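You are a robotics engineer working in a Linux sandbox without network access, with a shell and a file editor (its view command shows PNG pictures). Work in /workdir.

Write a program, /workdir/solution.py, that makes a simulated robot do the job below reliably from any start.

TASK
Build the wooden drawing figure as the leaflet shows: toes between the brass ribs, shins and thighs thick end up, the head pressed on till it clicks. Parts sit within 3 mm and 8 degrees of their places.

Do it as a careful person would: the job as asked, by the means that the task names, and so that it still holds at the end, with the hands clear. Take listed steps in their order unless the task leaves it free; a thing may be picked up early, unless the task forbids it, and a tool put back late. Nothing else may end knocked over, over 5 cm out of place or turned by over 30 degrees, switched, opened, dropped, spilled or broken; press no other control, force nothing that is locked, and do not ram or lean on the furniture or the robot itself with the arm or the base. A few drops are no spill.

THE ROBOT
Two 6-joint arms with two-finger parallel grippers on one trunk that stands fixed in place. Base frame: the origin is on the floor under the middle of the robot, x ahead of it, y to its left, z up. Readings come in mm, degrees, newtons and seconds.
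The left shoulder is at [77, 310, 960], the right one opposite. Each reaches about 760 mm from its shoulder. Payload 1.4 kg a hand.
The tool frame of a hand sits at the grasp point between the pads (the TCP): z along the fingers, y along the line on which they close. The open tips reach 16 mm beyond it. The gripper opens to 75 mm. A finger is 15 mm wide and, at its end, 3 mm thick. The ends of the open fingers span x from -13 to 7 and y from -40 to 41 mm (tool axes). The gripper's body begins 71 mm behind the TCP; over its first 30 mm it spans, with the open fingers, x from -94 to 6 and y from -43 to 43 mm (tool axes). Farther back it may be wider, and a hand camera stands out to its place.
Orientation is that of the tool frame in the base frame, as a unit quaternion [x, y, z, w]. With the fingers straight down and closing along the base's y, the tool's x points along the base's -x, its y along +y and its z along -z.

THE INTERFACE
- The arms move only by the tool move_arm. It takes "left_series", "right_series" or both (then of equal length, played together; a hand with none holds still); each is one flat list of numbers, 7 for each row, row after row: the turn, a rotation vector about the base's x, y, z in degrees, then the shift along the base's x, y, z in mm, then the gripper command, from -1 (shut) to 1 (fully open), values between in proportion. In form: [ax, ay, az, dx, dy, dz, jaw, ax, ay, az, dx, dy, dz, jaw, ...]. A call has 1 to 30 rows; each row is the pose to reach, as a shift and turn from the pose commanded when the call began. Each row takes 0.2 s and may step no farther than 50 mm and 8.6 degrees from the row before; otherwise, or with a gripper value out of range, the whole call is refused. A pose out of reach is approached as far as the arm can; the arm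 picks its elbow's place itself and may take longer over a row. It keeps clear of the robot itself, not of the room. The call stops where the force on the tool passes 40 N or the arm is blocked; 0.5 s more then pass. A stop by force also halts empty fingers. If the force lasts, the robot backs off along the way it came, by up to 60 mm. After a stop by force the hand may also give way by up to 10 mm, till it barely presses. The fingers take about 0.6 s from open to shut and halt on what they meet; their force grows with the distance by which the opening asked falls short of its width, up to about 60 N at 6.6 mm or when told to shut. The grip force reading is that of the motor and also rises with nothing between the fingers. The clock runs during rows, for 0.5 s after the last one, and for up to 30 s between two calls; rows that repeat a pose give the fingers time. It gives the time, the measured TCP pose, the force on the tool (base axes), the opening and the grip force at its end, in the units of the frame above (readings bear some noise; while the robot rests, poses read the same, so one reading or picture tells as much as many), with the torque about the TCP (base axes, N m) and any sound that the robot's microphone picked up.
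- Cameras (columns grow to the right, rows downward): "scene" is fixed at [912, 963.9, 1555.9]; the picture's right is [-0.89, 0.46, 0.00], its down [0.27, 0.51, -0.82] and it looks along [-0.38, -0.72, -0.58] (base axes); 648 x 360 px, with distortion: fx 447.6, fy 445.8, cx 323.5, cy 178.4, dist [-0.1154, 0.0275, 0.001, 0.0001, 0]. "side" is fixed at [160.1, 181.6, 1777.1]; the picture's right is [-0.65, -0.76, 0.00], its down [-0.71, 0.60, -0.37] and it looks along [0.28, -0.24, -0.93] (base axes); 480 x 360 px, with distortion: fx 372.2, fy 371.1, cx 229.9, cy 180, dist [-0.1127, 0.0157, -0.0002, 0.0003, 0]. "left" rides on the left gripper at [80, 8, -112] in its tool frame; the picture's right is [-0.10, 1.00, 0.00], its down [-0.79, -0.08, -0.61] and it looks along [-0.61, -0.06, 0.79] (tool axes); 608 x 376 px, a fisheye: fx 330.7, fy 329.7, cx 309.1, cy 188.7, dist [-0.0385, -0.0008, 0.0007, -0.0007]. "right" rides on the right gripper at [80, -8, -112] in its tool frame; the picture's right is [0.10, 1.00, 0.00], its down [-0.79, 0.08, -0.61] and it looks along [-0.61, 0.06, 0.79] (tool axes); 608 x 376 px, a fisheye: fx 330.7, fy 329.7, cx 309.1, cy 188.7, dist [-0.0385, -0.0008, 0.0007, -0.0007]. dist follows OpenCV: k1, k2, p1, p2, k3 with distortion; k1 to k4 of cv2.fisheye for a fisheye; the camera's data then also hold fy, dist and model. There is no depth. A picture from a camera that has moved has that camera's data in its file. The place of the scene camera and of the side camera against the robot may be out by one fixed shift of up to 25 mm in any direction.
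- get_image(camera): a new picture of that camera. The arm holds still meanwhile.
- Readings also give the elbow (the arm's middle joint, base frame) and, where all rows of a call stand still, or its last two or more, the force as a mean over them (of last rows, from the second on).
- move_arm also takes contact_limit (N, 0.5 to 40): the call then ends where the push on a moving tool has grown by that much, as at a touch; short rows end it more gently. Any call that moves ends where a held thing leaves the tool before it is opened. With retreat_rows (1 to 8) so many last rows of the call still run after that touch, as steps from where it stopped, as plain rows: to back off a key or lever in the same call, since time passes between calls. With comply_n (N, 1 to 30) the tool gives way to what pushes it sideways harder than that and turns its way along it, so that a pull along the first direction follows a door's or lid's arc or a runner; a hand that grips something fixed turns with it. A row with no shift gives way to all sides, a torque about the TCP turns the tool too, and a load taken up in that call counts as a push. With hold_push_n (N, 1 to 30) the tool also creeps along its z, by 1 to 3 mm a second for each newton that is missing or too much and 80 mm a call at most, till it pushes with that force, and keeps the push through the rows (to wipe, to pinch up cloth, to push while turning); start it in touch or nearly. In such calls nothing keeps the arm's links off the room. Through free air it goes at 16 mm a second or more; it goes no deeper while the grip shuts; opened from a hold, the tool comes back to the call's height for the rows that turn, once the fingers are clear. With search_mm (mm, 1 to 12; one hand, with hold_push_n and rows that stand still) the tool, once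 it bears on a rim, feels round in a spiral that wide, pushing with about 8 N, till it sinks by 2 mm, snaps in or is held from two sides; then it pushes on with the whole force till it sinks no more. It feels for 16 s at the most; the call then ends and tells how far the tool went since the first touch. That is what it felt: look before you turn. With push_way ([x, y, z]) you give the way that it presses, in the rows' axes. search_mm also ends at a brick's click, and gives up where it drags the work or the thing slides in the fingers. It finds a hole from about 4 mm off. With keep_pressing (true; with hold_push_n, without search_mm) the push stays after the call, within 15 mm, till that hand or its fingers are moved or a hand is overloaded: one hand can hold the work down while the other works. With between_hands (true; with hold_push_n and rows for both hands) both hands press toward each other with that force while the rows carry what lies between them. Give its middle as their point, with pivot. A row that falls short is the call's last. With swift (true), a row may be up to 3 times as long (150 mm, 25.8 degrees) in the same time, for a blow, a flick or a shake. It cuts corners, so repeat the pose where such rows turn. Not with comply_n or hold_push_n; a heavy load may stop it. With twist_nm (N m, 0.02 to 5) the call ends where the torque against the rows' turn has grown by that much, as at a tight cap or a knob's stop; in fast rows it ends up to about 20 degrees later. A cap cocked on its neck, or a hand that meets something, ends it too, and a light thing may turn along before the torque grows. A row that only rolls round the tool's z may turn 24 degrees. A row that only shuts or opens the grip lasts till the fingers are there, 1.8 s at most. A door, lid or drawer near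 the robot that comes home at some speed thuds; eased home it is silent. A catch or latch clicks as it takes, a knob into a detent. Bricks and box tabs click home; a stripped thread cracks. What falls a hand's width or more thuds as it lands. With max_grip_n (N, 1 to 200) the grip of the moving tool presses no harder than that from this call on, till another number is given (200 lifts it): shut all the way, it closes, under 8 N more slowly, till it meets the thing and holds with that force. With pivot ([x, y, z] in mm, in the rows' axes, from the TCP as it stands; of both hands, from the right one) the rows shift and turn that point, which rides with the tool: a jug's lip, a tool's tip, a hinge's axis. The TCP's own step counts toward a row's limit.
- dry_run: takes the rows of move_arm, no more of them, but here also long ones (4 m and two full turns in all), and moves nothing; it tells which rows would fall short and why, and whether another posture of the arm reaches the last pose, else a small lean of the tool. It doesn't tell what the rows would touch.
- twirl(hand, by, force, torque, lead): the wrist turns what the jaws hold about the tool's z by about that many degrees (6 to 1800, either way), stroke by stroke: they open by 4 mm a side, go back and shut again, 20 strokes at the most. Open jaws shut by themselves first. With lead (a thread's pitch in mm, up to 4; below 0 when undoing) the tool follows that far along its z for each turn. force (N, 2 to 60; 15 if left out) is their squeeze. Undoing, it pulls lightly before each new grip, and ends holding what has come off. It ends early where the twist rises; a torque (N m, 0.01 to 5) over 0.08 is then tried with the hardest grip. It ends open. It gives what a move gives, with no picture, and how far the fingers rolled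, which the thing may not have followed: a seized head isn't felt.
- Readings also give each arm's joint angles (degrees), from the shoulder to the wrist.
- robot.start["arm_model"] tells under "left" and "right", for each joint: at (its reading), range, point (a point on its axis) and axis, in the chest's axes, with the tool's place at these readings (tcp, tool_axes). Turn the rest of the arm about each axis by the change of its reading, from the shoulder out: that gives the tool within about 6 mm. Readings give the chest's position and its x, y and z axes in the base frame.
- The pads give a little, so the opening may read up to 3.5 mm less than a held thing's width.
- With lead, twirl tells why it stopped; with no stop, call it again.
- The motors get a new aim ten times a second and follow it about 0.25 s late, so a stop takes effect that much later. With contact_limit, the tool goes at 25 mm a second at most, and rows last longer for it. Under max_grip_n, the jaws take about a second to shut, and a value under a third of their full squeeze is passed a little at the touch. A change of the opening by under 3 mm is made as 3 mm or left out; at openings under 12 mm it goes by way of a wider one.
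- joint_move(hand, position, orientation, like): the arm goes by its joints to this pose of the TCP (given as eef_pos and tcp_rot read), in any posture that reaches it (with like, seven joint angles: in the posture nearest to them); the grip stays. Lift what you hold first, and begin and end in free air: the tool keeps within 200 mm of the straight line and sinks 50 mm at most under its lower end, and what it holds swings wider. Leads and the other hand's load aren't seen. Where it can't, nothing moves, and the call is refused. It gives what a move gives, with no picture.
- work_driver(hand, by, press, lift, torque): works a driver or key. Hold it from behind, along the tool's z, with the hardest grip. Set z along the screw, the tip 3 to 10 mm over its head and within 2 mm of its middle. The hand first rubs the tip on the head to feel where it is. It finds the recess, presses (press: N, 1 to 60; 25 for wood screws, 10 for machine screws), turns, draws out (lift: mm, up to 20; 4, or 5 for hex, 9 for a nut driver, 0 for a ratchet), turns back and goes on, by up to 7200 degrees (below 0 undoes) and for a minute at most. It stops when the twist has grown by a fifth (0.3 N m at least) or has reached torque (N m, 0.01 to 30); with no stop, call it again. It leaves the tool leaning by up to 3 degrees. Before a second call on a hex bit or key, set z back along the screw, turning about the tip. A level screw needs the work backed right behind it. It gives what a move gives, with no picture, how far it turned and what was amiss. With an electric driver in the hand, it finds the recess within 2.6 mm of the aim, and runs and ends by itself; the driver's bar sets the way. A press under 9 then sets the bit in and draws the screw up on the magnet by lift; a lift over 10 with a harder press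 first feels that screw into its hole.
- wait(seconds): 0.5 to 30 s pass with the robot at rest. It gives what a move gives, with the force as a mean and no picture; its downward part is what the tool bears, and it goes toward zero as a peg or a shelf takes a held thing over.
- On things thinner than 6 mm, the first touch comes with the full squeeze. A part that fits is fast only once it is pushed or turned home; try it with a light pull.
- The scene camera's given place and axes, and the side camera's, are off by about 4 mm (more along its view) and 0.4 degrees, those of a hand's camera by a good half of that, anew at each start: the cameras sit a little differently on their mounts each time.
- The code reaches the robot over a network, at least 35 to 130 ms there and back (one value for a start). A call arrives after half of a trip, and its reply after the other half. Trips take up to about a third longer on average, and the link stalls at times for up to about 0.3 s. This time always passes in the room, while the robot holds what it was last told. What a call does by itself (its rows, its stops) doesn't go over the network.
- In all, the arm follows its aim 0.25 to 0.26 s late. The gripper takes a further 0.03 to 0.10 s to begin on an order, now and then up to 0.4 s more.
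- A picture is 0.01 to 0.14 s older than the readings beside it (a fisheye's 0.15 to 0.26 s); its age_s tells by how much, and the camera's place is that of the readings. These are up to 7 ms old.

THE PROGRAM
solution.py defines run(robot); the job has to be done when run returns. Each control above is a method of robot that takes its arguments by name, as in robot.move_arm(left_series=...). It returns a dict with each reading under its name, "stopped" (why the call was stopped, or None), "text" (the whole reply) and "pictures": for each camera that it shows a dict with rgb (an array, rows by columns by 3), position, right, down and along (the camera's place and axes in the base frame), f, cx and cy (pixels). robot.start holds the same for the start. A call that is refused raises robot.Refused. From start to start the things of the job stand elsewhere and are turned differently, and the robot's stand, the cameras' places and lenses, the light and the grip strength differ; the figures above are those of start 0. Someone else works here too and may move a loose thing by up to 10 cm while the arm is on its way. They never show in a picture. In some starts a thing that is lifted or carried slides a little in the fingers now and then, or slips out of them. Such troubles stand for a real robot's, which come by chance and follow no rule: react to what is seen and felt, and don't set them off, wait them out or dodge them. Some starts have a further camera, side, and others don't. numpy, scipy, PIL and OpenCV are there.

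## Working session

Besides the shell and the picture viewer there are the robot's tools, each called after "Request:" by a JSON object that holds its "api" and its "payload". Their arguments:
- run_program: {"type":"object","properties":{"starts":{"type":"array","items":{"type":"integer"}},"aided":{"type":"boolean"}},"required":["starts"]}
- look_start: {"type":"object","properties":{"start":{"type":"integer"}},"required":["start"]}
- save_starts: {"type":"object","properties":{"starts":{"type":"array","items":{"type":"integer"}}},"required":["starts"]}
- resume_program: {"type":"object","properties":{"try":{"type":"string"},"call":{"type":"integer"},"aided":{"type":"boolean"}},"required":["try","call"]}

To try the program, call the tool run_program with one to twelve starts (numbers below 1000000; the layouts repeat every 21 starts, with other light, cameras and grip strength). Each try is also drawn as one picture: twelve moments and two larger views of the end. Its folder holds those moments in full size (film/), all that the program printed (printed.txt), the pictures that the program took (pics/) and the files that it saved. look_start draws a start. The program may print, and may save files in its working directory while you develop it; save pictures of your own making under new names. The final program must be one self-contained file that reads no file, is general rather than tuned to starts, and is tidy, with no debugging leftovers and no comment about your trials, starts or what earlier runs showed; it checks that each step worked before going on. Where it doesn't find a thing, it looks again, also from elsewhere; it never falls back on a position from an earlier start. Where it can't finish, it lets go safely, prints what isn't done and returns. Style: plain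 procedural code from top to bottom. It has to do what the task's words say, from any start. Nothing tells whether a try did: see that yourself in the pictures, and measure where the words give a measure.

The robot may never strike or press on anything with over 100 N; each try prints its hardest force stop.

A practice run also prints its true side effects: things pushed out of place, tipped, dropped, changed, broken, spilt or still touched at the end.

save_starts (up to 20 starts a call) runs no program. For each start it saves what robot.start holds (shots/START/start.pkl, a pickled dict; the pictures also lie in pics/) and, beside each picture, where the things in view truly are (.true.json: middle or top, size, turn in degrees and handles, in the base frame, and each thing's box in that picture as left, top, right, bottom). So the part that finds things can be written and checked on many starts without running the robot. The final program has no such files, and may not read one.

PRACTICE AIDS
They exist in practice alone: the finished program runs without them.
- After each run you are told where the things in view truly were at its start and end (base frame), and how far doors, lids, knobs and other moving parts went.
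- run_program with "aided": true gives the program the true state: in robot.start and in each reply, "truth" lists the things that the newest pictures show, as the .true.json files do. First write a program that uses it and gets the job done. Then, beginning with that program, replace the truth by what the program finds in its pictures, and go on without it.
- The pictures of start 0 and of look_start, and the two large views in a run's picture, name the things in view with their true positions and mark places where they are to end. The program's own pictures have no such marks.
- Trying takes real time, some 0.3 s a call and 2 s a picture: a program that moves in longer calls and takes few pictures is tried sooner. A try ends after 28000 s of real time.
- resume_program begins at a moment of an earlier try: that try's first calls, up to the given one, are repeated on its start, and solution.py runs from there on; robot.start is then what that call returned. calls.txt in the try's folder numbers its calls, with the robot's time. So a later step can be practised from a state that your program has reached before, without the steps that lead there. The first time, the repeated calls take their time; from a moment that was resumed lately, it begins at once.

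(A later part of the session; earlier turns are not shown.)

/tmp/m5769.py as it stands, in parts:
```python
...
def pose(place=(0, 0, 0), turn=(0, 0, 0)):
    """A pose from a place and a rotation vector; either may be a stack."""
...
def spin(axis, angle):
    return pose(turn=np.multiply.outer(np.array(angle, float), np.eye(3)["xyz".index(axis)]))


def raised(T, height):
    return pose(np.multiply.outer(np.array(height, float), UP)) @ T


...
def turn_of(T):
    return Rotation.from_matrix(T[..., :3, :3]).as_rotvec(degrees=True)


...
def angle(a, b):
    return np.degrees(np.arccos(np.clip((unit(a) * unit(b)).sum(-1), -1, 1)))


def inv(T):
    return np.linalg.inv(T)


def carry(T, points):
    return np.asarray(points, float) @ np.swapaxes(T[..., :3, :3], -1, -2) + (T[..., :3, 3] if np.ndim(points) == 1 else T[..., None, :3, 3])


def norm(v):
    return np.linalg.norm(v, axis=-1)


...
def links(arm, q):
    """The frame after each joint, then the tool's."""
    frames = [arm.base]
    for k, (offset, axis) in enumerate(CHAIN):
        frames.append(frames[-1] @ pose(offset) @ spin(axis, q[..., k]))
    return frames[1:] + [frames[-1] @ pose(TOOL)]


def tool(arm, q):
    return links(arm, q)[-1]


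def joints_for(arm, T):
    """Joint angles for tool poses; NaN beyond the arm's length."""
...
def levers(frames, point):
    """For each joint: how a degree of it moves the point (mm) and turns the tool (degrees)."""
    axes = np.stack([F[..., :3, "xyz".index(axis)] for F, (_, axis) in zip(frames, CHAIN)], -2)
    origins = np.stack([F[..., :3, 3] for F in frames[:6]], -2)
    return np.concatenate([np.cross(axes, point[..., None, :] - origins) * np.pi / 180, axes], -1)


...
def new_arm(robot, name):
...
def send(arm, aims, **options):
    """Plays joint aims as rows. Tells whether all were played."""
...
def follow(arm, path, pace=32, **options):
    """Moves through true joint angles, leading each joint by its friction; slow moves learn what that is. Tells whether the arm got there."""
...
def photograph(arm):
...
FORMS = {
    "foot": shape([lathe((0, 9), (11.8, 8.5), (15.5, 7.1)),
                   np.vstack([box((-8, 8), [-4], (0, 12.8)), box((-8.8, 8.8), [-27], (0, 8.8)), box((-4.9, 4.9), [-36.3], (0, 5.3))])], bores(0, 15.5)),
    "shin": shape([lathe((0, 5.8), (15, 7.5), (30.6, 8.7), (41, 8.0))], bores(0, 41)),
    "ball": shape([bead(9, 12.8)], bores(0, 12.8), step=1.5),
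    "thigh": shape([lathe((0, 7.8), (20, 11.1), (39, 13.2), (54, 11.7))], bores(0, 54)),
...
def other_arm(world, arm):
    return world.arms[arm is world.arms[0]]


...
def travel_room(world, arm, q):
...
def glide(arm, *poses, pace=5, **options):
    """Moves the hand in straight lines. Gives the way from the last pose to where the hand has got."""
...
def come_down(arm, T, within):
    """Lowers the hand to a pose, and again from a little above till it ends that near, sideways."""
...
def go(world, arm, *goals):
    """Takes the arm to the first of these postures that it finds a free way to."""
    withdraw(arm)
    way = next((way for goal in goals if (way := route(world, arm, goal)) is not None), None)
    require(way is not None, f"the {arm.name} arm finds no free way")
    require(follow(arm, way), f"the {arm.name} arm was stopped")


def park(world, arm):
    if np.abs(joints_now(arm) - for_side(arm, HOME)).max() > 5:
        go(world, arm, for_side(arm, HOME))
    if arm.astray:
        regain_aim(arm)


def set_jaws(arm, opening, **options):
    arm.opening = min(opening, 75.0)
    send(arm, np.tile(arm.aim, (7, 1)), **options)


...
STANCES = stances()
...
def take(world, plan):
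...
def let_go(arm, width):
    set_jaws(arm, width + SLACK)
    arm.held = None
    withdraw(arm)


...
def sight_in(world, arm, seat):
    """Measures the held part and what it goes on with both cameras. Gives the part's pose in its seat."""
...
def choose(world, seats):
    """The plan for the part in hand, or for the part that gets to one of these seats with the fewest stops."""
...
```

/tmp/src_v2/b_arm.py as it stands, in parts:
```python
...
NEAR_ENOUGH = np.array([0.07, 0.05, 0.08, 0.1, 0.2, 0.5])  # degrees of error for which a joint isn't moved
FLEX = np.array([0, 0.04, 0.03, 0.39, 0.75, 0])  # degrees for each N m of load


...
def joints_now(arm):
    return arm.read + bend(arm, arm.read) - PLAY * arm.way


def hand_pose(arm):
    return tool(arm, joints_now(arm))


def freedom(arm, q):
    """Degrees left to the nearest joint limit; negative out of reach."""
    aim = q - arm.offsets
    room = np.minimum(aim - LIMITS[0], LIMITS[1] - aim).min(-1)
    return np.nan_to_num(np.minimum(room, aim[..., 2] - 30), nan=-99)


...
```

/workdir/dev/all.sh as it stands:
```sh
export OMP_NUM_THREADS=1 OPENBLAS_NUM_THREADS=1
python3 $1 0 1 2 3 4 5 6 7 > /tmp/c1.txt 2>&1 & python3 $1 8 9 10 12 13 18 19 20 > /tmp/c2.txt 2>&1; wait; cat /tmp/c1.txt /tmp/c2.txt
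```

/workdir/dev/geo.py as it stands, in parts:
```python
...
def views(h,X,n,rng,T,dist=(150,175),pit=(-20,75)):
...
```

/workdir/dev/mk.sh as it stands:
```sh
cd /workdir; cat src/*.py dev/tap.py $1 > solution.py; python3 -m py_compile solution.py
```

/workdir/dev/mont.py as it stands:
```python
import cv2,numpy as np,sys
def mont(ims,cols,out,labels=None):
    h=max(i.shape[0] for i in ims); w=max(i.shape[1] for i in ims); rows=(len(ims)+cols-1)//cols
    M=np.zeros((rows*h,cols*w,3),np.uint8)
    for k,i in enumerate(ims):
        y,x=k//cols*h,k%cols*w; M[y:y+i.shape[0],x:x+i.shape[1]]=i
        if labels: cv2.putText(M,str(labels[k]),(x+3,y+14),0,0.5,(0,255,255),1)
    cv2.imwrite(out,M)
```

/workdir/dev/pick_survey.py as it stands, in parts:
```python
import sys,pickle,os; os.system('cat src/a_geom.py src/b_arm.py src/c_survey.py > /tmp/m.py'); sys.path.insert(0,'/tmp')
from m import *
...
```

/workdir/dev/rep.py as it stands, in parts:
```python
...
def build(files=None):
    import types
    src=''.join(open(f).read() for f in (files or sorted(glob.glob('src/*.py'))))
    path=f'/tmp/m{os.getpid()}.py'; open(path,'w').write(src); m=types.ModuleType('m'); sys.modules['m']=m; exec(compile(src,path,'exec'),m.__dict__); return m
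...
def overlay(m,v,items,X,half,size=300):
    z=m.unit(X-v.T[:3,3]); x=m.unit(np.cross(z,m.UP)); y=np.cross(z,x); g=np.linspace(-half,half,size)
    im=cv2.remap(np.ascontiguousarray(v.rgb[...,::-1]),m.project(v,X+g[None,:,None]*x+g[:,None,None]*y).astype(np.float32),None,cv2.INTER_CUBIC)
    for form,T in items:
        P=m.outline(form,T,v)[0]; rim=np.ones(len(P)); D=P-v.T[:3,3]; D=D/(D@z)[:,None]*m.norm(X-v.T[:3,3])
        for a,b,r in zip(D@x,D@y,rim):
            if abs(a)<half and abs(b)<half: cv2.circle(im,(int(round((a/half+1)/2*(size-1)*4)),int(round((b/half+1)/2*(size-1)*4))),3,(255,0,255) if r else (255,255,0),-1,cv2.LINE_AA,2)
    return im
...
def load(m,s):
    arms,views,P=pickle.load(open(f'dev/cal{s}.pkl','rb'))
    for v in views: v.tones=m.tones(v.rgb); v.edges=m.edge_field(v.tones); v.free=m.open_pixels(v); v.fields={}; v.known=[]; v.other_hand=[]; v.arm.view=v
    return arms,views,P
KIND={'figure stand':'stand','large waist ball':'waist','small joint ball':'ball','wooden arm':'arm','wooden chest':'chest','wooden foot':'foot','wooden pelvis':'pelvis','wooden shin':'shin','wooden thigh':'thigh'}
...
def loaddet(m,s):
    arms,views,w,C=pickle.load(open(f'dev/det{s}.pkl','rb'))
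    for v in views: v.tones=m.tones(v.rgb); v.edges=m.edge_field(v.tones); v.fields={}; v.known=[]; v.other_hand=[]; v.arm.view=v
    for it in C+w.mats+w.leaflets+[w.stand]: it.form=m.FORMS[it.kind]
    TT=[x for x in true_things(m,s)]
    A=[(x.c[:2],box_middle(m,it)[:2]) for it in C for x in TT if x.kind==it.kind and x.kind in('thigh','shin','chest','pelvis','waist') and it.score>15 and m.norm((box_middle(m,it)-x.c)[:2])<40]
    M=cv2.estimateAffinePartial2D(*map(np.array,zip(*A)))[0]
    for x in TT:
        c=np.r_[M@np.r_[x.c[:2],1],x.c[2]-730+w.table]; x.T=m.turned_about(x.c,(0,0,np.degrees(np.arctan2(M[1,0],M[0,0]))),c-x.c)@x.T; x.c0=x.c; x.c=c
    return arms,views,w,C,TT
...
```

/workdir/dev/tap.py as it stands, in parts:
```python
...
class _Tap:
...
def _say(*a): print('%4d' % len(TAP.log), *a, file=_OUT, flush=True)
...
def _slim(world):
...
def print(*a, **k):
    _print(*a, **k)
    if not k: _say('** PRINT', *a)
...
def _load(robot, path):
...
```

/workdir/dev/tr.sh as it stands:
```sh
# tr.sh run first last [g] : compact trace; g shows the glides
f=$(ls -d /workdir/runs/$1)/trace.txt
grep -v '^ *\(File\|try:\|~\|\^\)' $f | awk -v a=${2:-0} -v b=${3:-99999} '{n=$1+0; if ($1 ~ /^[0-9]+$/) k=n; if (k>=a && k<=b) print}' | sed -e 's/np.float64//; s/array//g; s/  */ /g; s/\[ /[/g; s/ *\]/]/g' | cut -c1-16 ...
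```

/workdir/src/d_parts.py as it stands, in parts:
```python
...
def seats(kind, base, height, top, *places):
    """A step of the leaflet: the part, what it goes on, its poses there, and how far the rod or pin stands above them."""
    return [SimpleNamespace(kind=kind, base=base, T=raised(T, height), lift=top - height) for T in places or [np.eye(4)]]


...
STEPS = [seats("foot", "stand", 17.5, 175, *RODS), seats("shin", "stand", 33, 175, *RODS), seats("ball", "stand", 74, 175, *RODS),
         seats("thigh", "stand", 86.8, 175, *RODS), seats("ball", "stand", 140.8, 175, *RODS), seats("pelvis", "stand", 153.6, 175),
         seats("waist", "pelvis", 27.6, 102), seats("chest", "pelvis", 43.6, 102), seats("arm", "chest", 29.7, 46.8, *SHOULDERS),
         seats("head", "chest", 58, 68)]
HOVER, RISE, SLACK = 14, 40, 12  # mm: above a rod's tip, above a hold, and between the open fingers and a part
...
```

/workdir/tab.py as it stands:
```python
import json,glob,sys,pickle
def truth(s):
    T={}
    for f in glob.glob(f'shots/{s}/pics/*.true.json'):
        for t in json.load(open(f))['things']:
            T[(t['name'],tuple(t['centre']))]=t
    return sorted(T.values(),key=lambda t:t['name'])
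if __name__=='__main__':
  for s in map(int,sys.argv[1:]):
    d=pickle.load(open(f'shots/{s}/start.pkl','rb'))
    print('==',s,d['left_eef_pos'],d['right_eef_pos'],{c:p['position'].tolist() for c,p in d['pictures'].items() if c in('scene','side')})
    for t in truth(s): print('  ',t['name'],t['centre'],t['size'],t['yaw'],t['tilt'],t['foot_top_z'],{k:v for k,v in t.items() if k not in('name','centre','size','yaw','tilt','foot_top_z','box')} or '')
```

Request:
{"api": "run_program", "payload": {"starts": [0]}}

```text
start 0: the program crashed; ended at 23 s after 13 calls; force stops 1, the hardest at 42 N; side effects: none; picture: runs/025_start0/film.png
truly, at the start (base frame, mm): figure stand middle [477.0, -92.0, 817.0], turned 173.0 degrees; wooden foot middle [366.0, 7.0, 738.0], turned -91.0 degrees; wooden foot middle [474.0, 65.0, 745.0], turned 129.0 degrees; wooden shin middle [419.0, 159.0, 759.0], turned -81.0 degrees; wooden shin middle [470.0, 288.0, 759.0], turned -81.0 degrees; small joint ball middle [588.0, -62.0, 736.0], turned 114.0 degrees; small joint ball middle [315.0, 256.0, 736.0], turned -68.0 degrees; wooden thigh middle [545.0, 168.0, 766.0], turned 40.0 degrees; wooden thigh middle [410.0, 218.0, 766.0], turned -81.0 degrees; small joint ball middle [608.0, 188.0, 739.0], turned 90.0 degrees; small joint ball middle [374.0, 282.0, 745.0], turned 104.0 degrees; wooden pelvis middle [341.0, -372.0, 781.0], turned -31.0 degrees; large waist ball middle [618.0, -309.0, 738.0], turned -3.0 degrees; wooden chest middle [325.0, -221.0, 759.0], turned -98.0 degrees; wooden arm middle [540.0, -383.0, 811.0], turned -90.0 degrees; wooden arm middle [540.0, -328.0, 811.0], turned 90.0 degrees
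truly, at the end (base frame, mm): figure stand middle [477.0, -92.0, 817.0], turned 173.0 degrees; wooden foot middle [366.0, 7.0, 738.0], turned -91.0 degrees; wooden foot middle [474.0, 65.0, 745.0], turned 129.0 degrees; wooden shin middle [419.0, 159.0, 759.0], turned -81.0 degrees; wooden shin middle [470.0, 288.0, 759.0], turned -81.0 degrees; small joint ball middle [588.0, -62.0, 736.0], turned 114.0 degrees; small joint ball middle [315.0, 256.0, 736.0], turned -68.0 degrees; wooden thigh middle [545.0, 168.0, 766.0], turned 40.0 degrees; wooden thigh middle [410.0, 218.0, 766.0], turned -81.0 degrees; small joint ball middle [608.0, 188.0, 739.0], turned 90.0 degrees; small joint ball middle [374.0, 282.0, 745.0], turned 104.0 degrees; wooden pelvis middle [341.0, -372.0, 781.0], turned -31.0 degrees; large waist ball middle [618.0, -309.0, 738.0], turned -3.0 degrees; wooden chest middle [325.0, -221.0, 759.0], turned -98.0 degrees; wooden arm middle [540.0, -383.0, 811.0], turned -90.0 degrees; wooden arm middle [540.0, -328.0, 811.0], turned 90.0 degrees
Traceback (most recent call last):
  File "solution.py", line 1684, in run
    for z in range(-30, -111, -8): at(raised(T, z))
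                                   ~~^^^^^^^^^^^^^^
  File "solution.py", line 1682, in at
    r = arm.reply; D.append(np.r_[arm.aim, arm.read, r['right_mean force'], r['right_ft_torque']])
                                                     ~^^^^^^^^^^^^^^^^^^^^
KeyError: 'right_mean force'
```

```bash
cd /workdir && cat runs/025_start0/trace.txt | cut -c1-330
```

```text
   5 [ 0.7 -1.4  5.4] [ 0.1  0.8 -0.1 -0.2  0.1  0. ] [0.0, -0.19, 2.27]
   6 [-0.1 -0.8  4.4] [ 0.1  0.7 -0.1 -0.3  0.1  0. ] [-1.2, 0.72, 2.19]
   7 [-1.1 -0.1  4. ] [ 0.1  0.8 -0.1 -0.7  0.1  0.1] [-0.29, -0.39, 1.84]
   8 [-0.5 -0.3  5.4] [ 0.1  0.9  0.1 -1.1  0.1  0. ] [-0.98, 0.78, 2.2]
   9 [-0.3 -0.6  8.5] [ 0.1  1.4  0.1 -1.6 -0.  -0.1] [-2.54, 1.23, 6.01]
  10 [-0.2 -0.4 16. ] [ 0.   2.8  0.1 -2.8 -0.   0. ] [-5.95, 3.3, 10.99]
  11 [-0.3 -0.7 23.3] [ 0.1  4.1 -0.1 -3.9  0.  -0. ] [-9.77, 5.18, 17.3]
  12 [-0.4 -0.9 30.8] [ 0.1  5.4 -0.2 -5.1  0.  -0. ] [-11.69, 7.55, 22.65]
  13 [-0.2 -0.9 38.2] [ 0.1  6.8 -0.4 -6.3  0.  -0. ] [-17.26, 11.54, 29.85]
  14    !! stopped in row 2 (right hand): the force on the tool passed its limit at 42 N (the readings are from after the stop); the commanded pose is now the measured one stopped in row 2 (right hand): the force on the tool passed its limit at 42 N (the readings are from after the stop); the commanded pose is now the measured o
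```

```bash
cd /workdir && cat > dev/x2.py <<'E'

def run(robot):
    global TAP
    TAP = _Tap(robot); D = []
    arm = new_arm(TAP, 'right')
    T = pose((430, -560, 800)) @ spin('z', -30) @ spin('y', 180 - 35)
    follow(arm, [joints_for(arm, raised(T, 150))]); follow(arm, [joints_for(arm, T)]); set_jaws(arm, 0)
    def at(q):
        if not send(arm, np.tile(q, (5, 1))): return
        r = arm.reply; D.append(np.r_[arm.aim, arm.read, r['right_mean force'], r['right_ft_torque']])
        _say(tool(arm.nominal, arm.read)[:3, 3], arm.aim - arm.read, r['right_mean force'], r['right_ft_torque'])
    for z in (-40, -55, -64): at(joints_for(arm.nominal, raised(T, z)))
    q0 = arm.read.copy(); fr = links(arm.nominal, q0); J = levers(fr, fr[6][:3, 3])[:, :3] * 180 / np.pi / 1000
    K = np.radians([80, 80, 80, 40, 10, 10])
    for F in [(0, 0, -5), (0, 0, -10), (0, 0, -15), (0, 0, -20), (0, 0, -25), (0, 0, -30), (4, 7, -25), (-4, -7, -25), (7, -4, -25), (-7, 4, -25), (0, 0, -25), (0, 0, -10), (0, 0, 0)]:
        _say(F); at(q0 + J @ F / K)
    _pickle.dump(D, open('D.pkl', 'wb')); _pickle.dump(TAP.log, open('log.pkl', 'wb'))
    at(joints_for(arm.nominal, T))
E
sh dev/mk.sh dev/x2.py; cat > /tmp/d5.py <<'E'
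import sys; sys.path.insert(0,'/workdir/dev')
from rep import *
from types import SimpleNamespace as NS
m=build(); L=pickle.load(open(f'runs/021_start5/log.pkl','rb')); a=m.new_arm(NS(start=L[0][2]),'right')
T=m.pose((430,-560,800))@m.spin('z',-30)@m.spin('y',145)
for z,e,F in [(-70,[0,2.8,.1,-2.8,0,0],[-5.95,3.3,10.99]),(-78,[.1,4.1,-.1,-3.9,0,0],[-9.77,5.18,17.3]),(-86,[.1,5.4,-.2,-5.1,0,0],[-11.69,7.55,22.65]),(-94,[.1,6.8,-.4,-6.3,0,0],[-17.26,11.54,29.85])]:
    q=m.joints_for(a.nominal,m.raised(T,z))-e; fr=m.links(a.nominal,q); J=m.levers(fr,fr[6][:3,3])[:,:3]*180/np.pi/1000; print(e,-J@F,-J@F/np.radians(np.array(e)+1e-3))
E
python3 /tmp/d5.py
```

```text
[0, 2.8, 0.1, -2.8, 0, 0] [ 0.33  3.32  0.08 -0.38 -0.06  0.01] [18681.33    67.86    48.09     7.82 -3249.18   300.18]
[0.1, 4.1, -0.1, -3.9, 0, 0] [ 0.63  5.14 -0.02 -0.67 -0.13  0.02] [  358.5     71.77    11.01     9.87 -7595.4   1062.24]
[0.1, 5.4, -0.2, -5.1, 0, 0] [ 0.26  6.81  0.15 -0.78  0.04 -0.03] [  145.27    72.28   -42.13     8.78  2027.06 -1676.98]
[0.1, 6.8, -0.4, -6.3, 0, 0] [ 0.23  8.45 -0.83 -1.57  0.09 -0.06] [  132.06    71.16   119.46    14.28  5043.23 -3333.94]
```

Request:
{"api": "run_program", "payload": {"starts": [0]}}

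```text
start 0: the program ran to its end; ended at 36 s after 20 calls; force stops 0; side effects: none; picture: runs/026_start0/film.png
truly, at the start (base frame, mm): figure stand middle [477.0, -92.0, 817.0], turned 173.0 degrees; wooden foot middle [366.0, 7.0, 738.0], turned -91.0 degrees; wooden foot middle [474.0, 65.0, 745.0], turned 129.0 degrees; wooden shin middle [419.0, 159.0, 759.0], turned -81.0 degrees; wooden shin middle [470.0, 288.0, 759.0], turned -81.0 degrees; small joint ball middle [588.0, -62.0, 736.0], turned 114.0 degrees; small joint ball middle [315.0, 256.0, 736.0], turned -68.0 degrees; wooden thigh middle [545.0, 168.0, 766.0], turned 40.0 degrees; wooden thigh middle [410.0, 218.0, 766.0], turned -81.0 degrees; small joint ball middle [608.0, 188.0, 739.0], turned 90.0 degrees; small joint ball middle [374.0, 282.0, 745.0], turned 104.0 degrees; wooden pelvis middle [341.0, -372.0, 781.0], turned -31.0 degrees; large waist ball middle [618.0, -309.0, 738.0], turned -3.0 degrees; wooden chest middle [325.0, -221.0, 759.0], turned -98.0 degrees; wooden arm middle [540.0, -383.0, 811.0], turned -90.0 degrees; wooden arm middle [540.0, -328.0, 811.0], turned 90.0 degrees
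truly, at the end (base frame, mm): figure stand middle [477.0, -92.0, 817.0], turned 173.0 degrees; wooden foot middle [366.0, 7.0, 738.0], turned -91.0 degrees; wooden foot middle [474.0, 65.0, 745.0], turned 129.0 degrees; wooden shin middle [419.0, 159.0, 759.0], turned -81.0 degrees; wooden shin middle [470.0, 288.0, 759.0], turned -81.0 degrees; small joint ball middle [588.0, -62.0, 736.0], turned 114.0 degrees; small joint ball middle [315.0, 256.0, 736.0], turned -68.0 degrees; wooden thigh middle [545.0, 168.0, 766.0], turned 40.0 degrees; wooden thigh middle [410.0, 218.0, 766.0], turned -81.0 degrees; small joint ball middle [608.0, 188.0, 739.0], turned 90.0 degrees; small joint ball middle [374.0, 282.0, 745.0], turned 104.0 degrees; wooden pelvis middle [341.0, -372.0, 781.0], turned -31.0 degrees; large waist ball middle [618.0, -309.0, 738.0], turned -3.0 degrees; wooden chest middle [325.0, -221.0, 759.0], turned -98.0 degrees; wooden arm middle [540.0, -383.0, 811.0], turned -90.0 degrees; wooden arm middle [540.0, -328.0, 811.0], turned 90.0 degrees
```

```bash
cd /workdir && cat runs/026_start0/trace.txt | grep -v '(' | cut -c1-130; cat > /tmp/d5.py <<'E'
import sys; sys.path.insert(0,'/workdir/dev')
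from rep import *
from types import SimpleNamespace as NS
m=build(); L=pickle.load(open(f'runs/026_start0/log.pkl','rb')); a=m.new_arm(NS(start=L[0][2]),'right'); D=np.array(pickle.load(open(f'runs/026_start0/D.pkl','rb')))
fr=m.links(a.nominal,D[:,6:12]); J=m.levers(fr,fr[6][:,:3,3]); tau=-(J[...,:3]@D[:,12:15,None])[...,0]*180/np.pi/1000-(J[...,3:]@D[:,15:18,None])[...,0]; e=np.radians(D[:,:6]-D[:,6:12])
for j in range(6): print(j,np.polyfit(e[3:,j],tau[3:,j],1))
E
python3 /tmp/d5.py
```

```text
   5 [ 430.  -560.5  764.2] [ 0.1  0.7  0.  -0.5  0.1 -0.2] [0.26, -0.35, 1.81] [0.04, 0.07, 0.01]
   6 [ 430.6 -561.1  749.8] [ 0.2  0.7  0.1 -0.5  0.2 -0.1] [0.07, -0.27, 2.16] [0.06, 0.06, 0.02]
   7 [ 430.6 -561.   746.4] [ 0.1  1.7  0.  -1.5  0.2 -0.1] [-3.19, 1.58, 7.38] [0.1, 0.02, -0.01]
   8 [ 429.8 -561.4  746.4] [ 0.1  1.6  0.8  0.8  0.2 -0. ] [0.92, -0.83, 5.66] [0.05, 0.16, -0.02]
   9 [ 429.2 -561.6  745.4] [ 0.2  3.1  1.5  2.   0.3 -0.1] [-2.73, 2.01, 13.4] [-0.05, -0.01, 0.0]
  10 [ 429.  -560.8  744.5] [ 0.1  4.6  1.9  3.5  0.4 -0.1] [-2.41, 1.31, 17.83] [0.05, 0.06, 0.01]
  11 [ 428.5 -560.1  743.5] [ 0.   6.2  2.5  4.9  0.4 -0.1] [-4.29, 2.37, 23.55] [0.05, 0.0, 0.01]
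  12 [ 427.1 -559.8  742.3] [ 0.1  7.7  2.8  6.4  0.7 -0.1] [-4.96, 3.27, 27.77] [0.03, 0.04, -0.01]
  13 [ 423.8 -557.7  737. ] [ 0.1  8.7  3.3  7.5  0.8 -0.1] [-6.89, 3.93, 31.93] [0.0, -0.02, 0.04]
  14 [ 428.8 -556.1  741.2] [ 2.4  7.8  2.8  7.2 -6.6  1.7] [-11.33, -1.59, 28.07] [-0.14, -0.01, -0.04]
  15 [ 424.3 -564.3  742.8] [-2.   7.7  2.2  6.7  7.8 -1.9] [-2.97, 10.37, 27.05] [0.04, -0.13, 0.0]
  16 [ 429.  -560.   743.7] [ 0.2  6.5  0.9  3.4  0.  -0.1] [-10.88, 6.62, 23.64] [-0.09, -0.1, -0.01]
  17 [ 420.8 -557.4  735.7] [ 0.   8.6  3.7 10.5  1.2 -0.2] [-3.25, 2.26, 29.92] [-0.02, -0.07, 0.03]
  18 [ 426.2 -559.9  740.5] [ 0.2  7.5  2.7  6.6  0.7 -0.1] [-8.28, 5.9, 27.28] [-0.08, -0.07, -0.05]
  19 [ 429.1 -560.7  745.3] [ 0.1  3.3  0.5  3.5  0.3 -0.1] [-3.0, 2.28, 9.52] [0.0, -0.02, -0.02]
  20 [ 430.1 -561.1  747.4] [ 0.1  0.3 -0.5  0.6  0.   0. ] [-2.33, 1.8, -0.23] [-0.03, -0.08, -0.03]
  21 [ 427.4 -559.1  793.3] [ 0.2 -0.7 -0.5  0.7  0.2 -0.2] [0.51, -0.24, -2.81] [-0.04, -0.05, -0.02]
0 [84.84 -0.04]
1 [78.46 -0.21]
2 [87.54 -0.02]
3 [12.13 -0.13]
4 [ 9.99 -0.02]
5 [11.17  0.01]
```

```bash
cd /workdir && python3 - <<'E'
p='src/b_arm.py'; s=open(p).read()
s=s.replace('''FLEX = np.array([0, 0.04, 0.03, 0.39, 0.75, 0])  # degrees for each N m of load
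''','''FLEX = np.array([0, 0.04, 0.03, 0.39, 0.75, 0])  # degrees for each N m of load that the motors don't read
GIVE = np.degrees(1 / np.array([80, 80, 80, 10, 10, 10]))  # degrees for each N m by which the motors give way
''')
s+='''

def bear_down(arm, rest, point, forces):
    """Pushes straight down at a point with these forces in turn, from the joint aims with which the hand rests there."""
    torques = -np.outer(forces, np.degrees(levers(links(arm, rest), point)[:, 2]) / 1000)
    return send(arm, rest + torques * (GIVE + FLEX))
'''
s=s.replace("levers(links(arm, rest), point)","levers(links(arm, joints_now(arm)), point)")
open(p,'w').write(s)
p='src/d_parts.py'; s=open(p).read()
s=s.replace('seats("head", "chest", 58, 68)','seats("head", "chest", 58, 58)')
open(p,'w').write(s)
E
cat > dev/x1.py <<'E'

def _aimed(world, arm, point, eye_dir, far):
    P = pose(point) @ STANCES; q = joints_for(arm, P); ok = freedom(arm, q) > 4; q = q[ok]
    eyes = (P[ok] @ arm.mount)[:, :3, 3] - point
    q = q[np.argsort(angle(eyes, np.array(eye_dir, float)) + 0.2 * np.abs(norm(eyes) - far))][:120]
    q = q[travel_room(world, arm, q) > 12]
    go(world, arm, *q[:5]); return photograph(arm)
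def run(robot):
    global TAP
    TAP = _Tap(robot); t = _time.time(); V = []
    try:
        world = _load(TAP, '/workdir/runs/023_start5/wend.pkl')
        world.built = world.built[:-1]; seat = STEPS[-1][0]
        plan = choose(world, [seat])
        take(world, plan)
        arm = plan.arm; helper = other_arm(world, arm); item = plan.item
        H = pose((380, 20, 1040)) @ spin('z', 45) @ spin('y', 180 - 75) @ spin('z', [-60, 60])
        H = H[np.argmin((H @ item.in_hand)[:, 1, 2])]
        go(world, arm, joints_for(arm, H))
        V.append(photograph(arm)); T = hand_pose(arm) @ item.in_hand
        V.append(_aimed(world, helper, T[:3, 3], -T[:3, 2], 175)); _pickle.dump(T, open('T.pkl', 'wb'))
        park(world, helper)
        go(world, arm, joints_for(arm, raised(plan.end, HOVER)))
        for k in range(3):
            goal = sight_in(world, arm, seat); hand = goal @ inv(item.in_hand)
            if k and norm((item.T - goal)[:2, 3]) < 0.8: break
            come_down(arm, raised(hand, 3), 0.7)
        glide(arm, raised(hand, -1), pace=3)
        V.append(_aimed(world, helper, goal[:3, 3], (-1, 0.5, 0), 175))
        rest = arm.aim; f0 = 0
        for f in (3, 6, 10, 15, 20, 25, 30):
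            bear_down(arm, rest, goal[:3, 3], np.r_[np.linspace(f0, f, 5), f, f, f]); f0 = f; r = arm.reply
            _say(f, (hand_pose(arm) - hand)[:3, 3], turn_of(hand_pose(arm) @ inv(hand)), r.get(arm.name + '_mean force'), arm.width)
            V.append(photograph(helper))
            if 'click' in r['text']: break
        bear_down(arm, rest, goal[:3, 3], np.r_[np.linspace(f0, 0, 10), 0, 0])
        V.append(photograph(helper))
        arm.way_out = hand[2, 3] + 40; let_go(arm, 26.8)
        V.append(photograph(helper))
        park(world, helper); park(world, arm)
    except Exception: _say(_tb.format_exc()); print(_tb.format_exc()[-300:])
    _pickle.dump([{k: x for k, x in vars(v).items() if k in ('rgb', 'T', 'hand', 'width', 'f', 'centre', 'dist', 'free')} for v in V], open('views.pkl', 'wb'))
    _pickle.dump(_slim(world), open('wend.pkl', 'wb'))
    _pickle.dump(TAP.log, open('log.pkl', 'wb')); _say('real %.0f cpu %.0f' % (_time.time() - t, _time.process_time()), {k: round(v) for k, v in _CPU.items()})
E
sh dev/mk.sh dev/x1.py
```

```text
(no output)
```

Request:
{"api": "resume_program", "payload": {"try": "023_start5", "call": 1091}}

```text
start 5: the program ran to its end; ended at 2737 s after 98 calls; force stops 0; side effects: none; picture: runs/027_start5/film.png
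truly, at the start (base frame, mm): figure stand middle [449.0, -69.0, 817.0], turned -87.0 degrees; wooden foot middle [350.0, 44.0, 738.0], turned -57.0 degrees; wooden foot middle [330.0, -33.0, 738.0], turned 12.0 degrees; wooden shin middle [419.0, 150.0, 759.0], turned -91.0 degrees; wooden shin middle [492.0, 268.0, 759.0], turned -91.0 degrees; small joint ball middle [335.0, -102.0, 736.0], turned -149.0 degrees; small joint ball middle [568.0, 216.0, 745.0], turned 140.0 degrees; wooden thigh middle [571.0, 141.0, 766.0], turned 92.0 degrees; wooden thigh middle [420.0, 210.0, 766.0], turned -91.0 degrees; small joint ball middle [474.0, 362.0, 736.0], turned -114.0 degrees; small joint ball middle [564.0, 68.0, 745.0], turned -27.0 degrees; wooden pelvis middle [607.0, -193.0, 781.0], turned -95.0 degrees; large waist ball middle [319.0, -318.0, 738.0], turned -152.0 degrees; wooden chest middle [404.0, -245.0, 768.0], turned -70.0 degrees; wooden arm middle [540.0, -383.0, 811.0], turned -90.0 degrees; wooden arm middle [540.0, -328.0, 811.0], turned 90.0 degrees
truly, at the end (base frame, mm): figure stand middle [517.0, -85.0, 817.0], turned -87.0 degrees; wooden foot middle [504.0, -104.0, 756.0], turned -86.0 degrees; wooden foot middle [501.0, -68.0, 756.0], turned -85.0 degrees; wooden shin middle [515.0, -67.0, 784.0], turned -155.0 degrees; wooden shin middle [518.0, -102.0, 784.0], turned -51.0 degrees; small joint ball middle [518.0, -103.0, 878.0], turned 151.0 degrees; small joint ball middle [517.0, -104.0, 811.0], turned 45.0 degrees; wooden thigh middle [515.0, -67.0, 845.0], turned 23.0 degrees; wooden thigh middle [518.0, -103.0, 845.0], turned -90.0 degrees; small joint ball middle [516.0, -67.0, 878.0], turned -103.0 degrees; small joint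 ball middle [516.0, -67.0, 811.0], turned -67.0 degrees; wooden pelvis middle [516.0, -84.0, 935.0], turned -87.0 degrees; large waist ball middle [517.0, -84.0, 920.0], turned -15.0 degrees; wooden chest middle [517.0, -84.0, 957.0], turned -86.0 degrees; wooden arm middle [520.0, -132.0, 915.0], turned -86.0 degrees; wooden arm middle [560.0, 81.0, 749.0], turned -12.0 degrees
```

```bash
cd /workdir && sh dev/tr.sh 027_start5 20 830 g | head -50; cat > /tmp/d6.py <<'E'
import sys; sys.path.insert(0,'/workdir/dev')
from rep import *
from types import SimpleNamespace as NS
m=build(); d=glob.glob('runs/'+sys.argv[1])[0]; V=[NS(**v) for v in pickle.load(open(d+'/views.pkl','rb'))]; T=pickle.load(open(d+'/T.pkl','rb')); w=pickle.load(open(d+'/wend.pkl','rb'))
X=m.carry([b for b in w.built if b.kind=='chest'][0].T,(0,0,62))
g=lambda im: np.uint8(255*(im/255.)**0.7)
mont([g(overlay(m,v,[],T[:3,3],22,300)) for v in V[:2]]+[g(overlay(m,v,[],X,36,300)) for v in V[2:]],4,'/tmp/v.png',[str(k) for k in range(len(V))])
E
python3 /tmp/d6.py 027*
```

```text
 35 fit_figure chest conf 0.52 [518.8 -74.8 925.4] tilt 0.3 hd 96.6 [54, 49, 48] 
 35 fit_hold head conf 0.58 [518.6 -75. 993.7] tilt 2.2 hd 53.3 [62, 59, 29] [74. 79.]
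 35 in hand [-0.6 0.3 2.6] [1.4 0.6 -1.2] off [-0.3 0.2 10.4] [-2.1 0.4 0.]
     | 1017 [-0.1 -1. -4.2] | 1013 [0.1 0.1 1.6] | 1009 [0.2 0.4 1.3]
 48 fit_figure chest conf 0.52 [518.4 -73.9 925.4] tilt 0.6 hd 96.3 [53, 54, 47] 
 48 fit_hold head conf 0.53 [517. -74.9 987.] tilt 5.2 hd 52.0 [55, 54, 30] [76. 76.]
 48 in hand [0.6 0. 0.] [0.2 4.9 2.3] off [-1.3 -0.3 3.5] [-0.3 5.2 0.]
     | 1017 [-0.2 0.1 -2.3] | 1013 [-0.1 0.1 0.4] | 1009 [-0.6 0.5 0.9] | 1017 [0.4 0.4 0.4] | 1013 [-0.5 -0.2 0.2] | 1009 [-0.1 -0.1 1.]
 64 fit_figure chest conf 0.52 [519.3 -73.9 925.4] tilt 0.7 hd 95.4 [55, 52, 46] 
 64 fit_hold head conf 0.55 [519.1 -75.2 987.8] tilt 5.2 hd 54.5 [58, 54, 35] [65. 66.]
 64 in hand [0.2 -0.1 -0.9] [-1.1 -4.6 -3.3] off [0.3 -0.2 4.2] [-0.2 -5.2 0.]
     | 1005 [1.1 -0. 3.]
 69 3 [0.5 -0.5 0.7] [0. -0.1 0.3] [-2.06, -0.06, 3.7] 25.0
 72 6 [0.2 -0.5 -0.2] [-0.1 0.3 0.2] [-0.06, 0.04, 6.87] 25.0
 75 10 [-0.5 -1.4 -2.2] [-0.4 0.6 0.2] [-0.39, 0.75, 11.62] 25.0
 78 !! stopped in row 8 (right hand): the arm was blocked; the commanded pose is now the measured one heard: snap / stopped in row 8 (right hand): the arm was blocke
 78 15 [2.5 0.5 1.3] [0.1 -0.4 0.2] [-0.58, -0.44, 16.43] 25.0
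 81 !! stopped in row 11 (right hand): the arm was blocked; the commanded pose is now the measured one stopped in row 11 (right hand): the arm was blocked; the comma
 81 20 [6.5 1.4 -0.1] [-0.2 -0.8 0.4] [2.01, 1.64, 21.98] 25.0
 84 !! stopped in row 11 (right hand): the arm was blocked; the commanded pose is now the measured one stopped in row 11 (right hand): the arm was blocked; the comma
 84 25 [11.7 3.1 -0.3] [-0. -1.7 0.1] [-1.46, -0.77, 27.25] 25.0
 87 !! stopped in row 9 (right hand): the arm was blocked; the commanded pose is now the measured one stopped in row 9 (right hand): the arm was blocked; the command
 87 30 [12.7 4.1 -1.1] [0.2 -1.9 0.] None 25.0
 90 !! stopped in row 8 (right hand): the arm was blocked; the commanded pose is now the measured one stopped in row 8 (right hand): the arm was blocked; the command
     | 1046 [-6.2 -3.5 -15.5]
 99 real 225 cpu 10 {'route': 4, 'photograph': 1, 'look': 5, 'search': 1, 'fit': 1, 'agreement': 0, 'plan_move': 0, 'glide': 0, 'take': 0, 'fit_hold': 2, 'sight_in':
```

View /tmp/v.png

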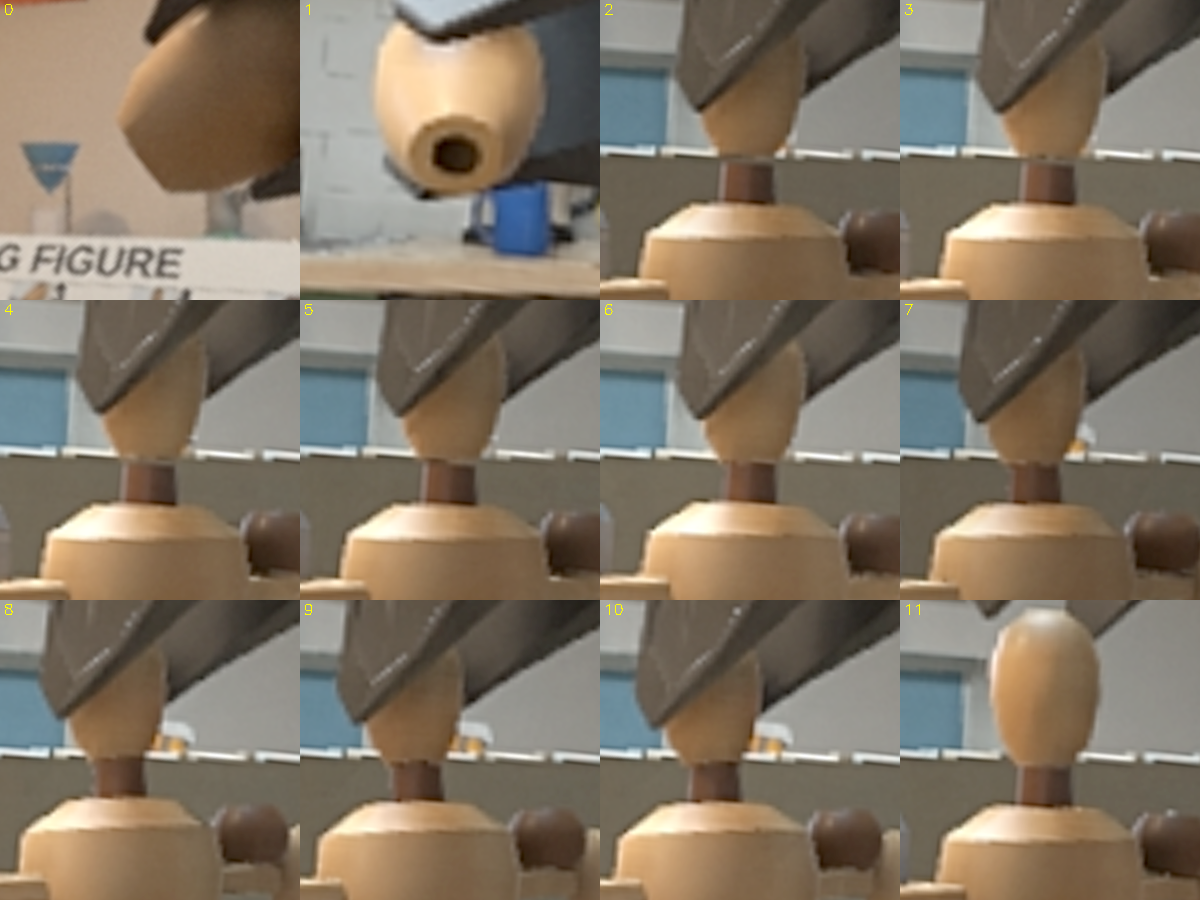

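```bash
cd /workdir && cat > /tmp/d7.py <<'E'
import sys; sys.path.insert(0,'/workdir/dev')
from rep import *
for s in range(21):
    TT=truth(s); r=lambda c:min(np.hypot(c[0]-60,c[1]-y) for y in(-300,300))
    st=[t for t in TT if 'stand' in t['name']][0]; A=[t for t in TT if 'arm' in t['name']]
    print(s,'stand',np.round(st['centre'][:2]).astype(int),round(st['yaw']),'r',round(r(st['centre'])),'rack',np.mean([a['centre'][:2] for a in A],0).round().astype(int),round(A[0]['yaw']),' '.join(f"{KIND[t['name']]}({t['centre'][0]:.0f},{t['centre'][1]:.0f})r{r(t['centre']):.0f}"+(f"t{t['tilt']:.0f}" if 5<t['tilt']<175 else '') for t in TT if t is not st and (r(t['centre'])>600 or 5<t['tilt']<175)),len(TT))
E
python3 /tmp/d7.py
```

```text
0 stand [477 -92] 173 r 466 rack [ 540 -356] -90 ball(608,188)r559t80 foot(474,65)r476t33 16
1 stand [495  15] -167 r 520 rack [ 490 -256] -90 waist(551,-305)r491t29 ball(554,239)r498t100 foot(549,304)r489t28 16
2 stand [517 -97] 175 r 500 rack [ 540 -426] -98  16
3 stand [486 -14] -21 r 513 rack [ 491 -328] -103  16
4 stand [465 -86] -116 r 458 rack [ 490 -355] -90 ball(415,318)r355t122 foot(452,33)r474t39 16
5 stand [449 -69] -87 r 452 rack [ 540 -356] -90  16
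6 stand [ 477 -118] -63 r 455 rack [ 556 -458] -98  16
7 stand [548 -24] -74 r 561 rack [ 606 -322] -86  16
8 stand [ 473 -105] 0 r 457 rack [ 562 -404] -94 chest(341,-403)r299t83 foot(387,260)r329t43 16
9 stand [452 -96] -80 r 442 rack [ 490 -355] -90  16
10 stand [504 -62] 86 r 504 rack [ 552 -407] -98 waist(369,-350)r313t99 ball(633,-30)r633 16
11 stand [482 -18] 14 r 508 rack [ 500 -291] -89  16
12 stand [470 -29] 85 r 491 rack [ 622 -304] -90 ball(407,178)r368t122 pelvis(372,-260)r315t98 16
13 stand [598  48] -98 r 594 rack [ 546 -210] -94 waist(577,-316)r517t35 16
14 stand [467  22] -89 r 493 rack [ 540 -255] -90  16
15 stand [494 -53] -176 r 499 rack [ 590 -356] -90  16
16 stand [504 -40] 2 r 515 rack [ 517 -345] -83  16
17 stand [462  15] 109 r 493 rack [ 546 -256] -92  16
18 stand [542 196] 77 r 493 rack [596 -98] -94 ball(672,176)r624 foot(603,628)r634 16
19 stand [475  68] -22 r 475 rack [ 590 -206] -90 ball(724,96)r695 pelvis(660,136)r622 16
20 stand [505  33] -84 r 519 rack [ 540 -256] -90 ball(608,-7)r621 foot(434,122)r414t92 foot(601,320)r541t19 16
```

```bash
cd /workdir && sed -i 's/p\.width/p.grip.width/' dev/plan1.py && python3 - <<'E'
p='dev/rep.py'; s=open(p).read()
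s=s.replace("    for it in C+w.mats+w.leaflets+[w.stand]: it.form=m.FORMS[it.kind]\n","    for it in C+w.mats+w.leaflets+[w.stand]: it.form=m.FORMS[it.kind]; it.margin=0.3\n")
open(p,'w').write(s)
E
time sh dev/all.sh dev/plan1.py
```

```text
0  foot:l 48 f84 c4 w18 | foot:l 27>48 f96 c11 w45 | 17s
1  foot+:l 24 c4 w18 | foot:FAIL | ball:l 24 f4 t8 | ball:FAIL | head:FAIL t8 | 42s
2  foot:r 48 f92 c4 w18 | foot+:l 36 c4 w18 | 11s
/workdir/dev/plan1.py:3: RuntimeWarning: invalid value encountered in arccos
  def pitch(T): return np.degrees(np.arccos(-T[2,2]))*(1 if T[2,0]<0 else -1)
3  foot:l 24 f84 c10 w45 | foot+:l nan c4 w18 | 28s
4  foot:r 12 f112 c4 w18 | foot+:r -22>-6 c6 w18 | ball:r 12 f4 t12 | 30s
5  foot:r 48 f84 c3 w18 | foot:r 48 f84 c3 w18 | chest:r 60 f8 c5 w12 | arm:FAIL | 9s
6  foot:r 48 f84 c4 w18 | foot+:l 0 c5 w18 | chest:r 24 f4 c5 w12 | 14s
7  foot+:l 12 c5 w18 | foot+:l 36 c6 w18 | arm:FAIL | arm:FAIL | 13s
8  foot:r 30 f100 c4 w18 | foot+:l 24>12 c5 w18 | ball:r 48 t8 | chest:FAIL | 32s
9  foot:l 48 f36 c10 w17 | foot+:l 24 c4 w18 | chest:r 60 f8 c5 w12 | 17s
10  foot:l 42 f96 c4 w18 | foot+:l 12 c5 w18 t6 | head++:r -23>-16 c6 t6 | 21s
12  foot:l 48 f92 c4 w18 | foot:l 42 f96 c4 w18 | ball:r 18 f4 t8 | pelvis+:r 43>-54 w5 | arm:FAIL | 17s
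13  foot:l 36 f96 c4 w18 | foot+:l 0 c5 w18 | head++:r 37 c7 | 14s
18  foot:l 48 f92 c4 w18 | foot:l 42 f100 c4 w18 | waist+:r 0 t6 | chest:l 66 f8 c5 w12 | head:FAIL | 23s
19  foot:l -12 f112 c5 w18 | foot+:l 30 c5 w18 | ball:FAIL | pelvis+:l 54 w5 | arm:l 70 c5 w22 | arm:FAIL | head:FAIL | 18s
20  foot:l 43>54 f40 w18 | foot++:l 6>12 c31 w45 | head++:r -25 c6 | 23s
real	2m49.051s
user	5m33.050s
sys	0m0.940s
```

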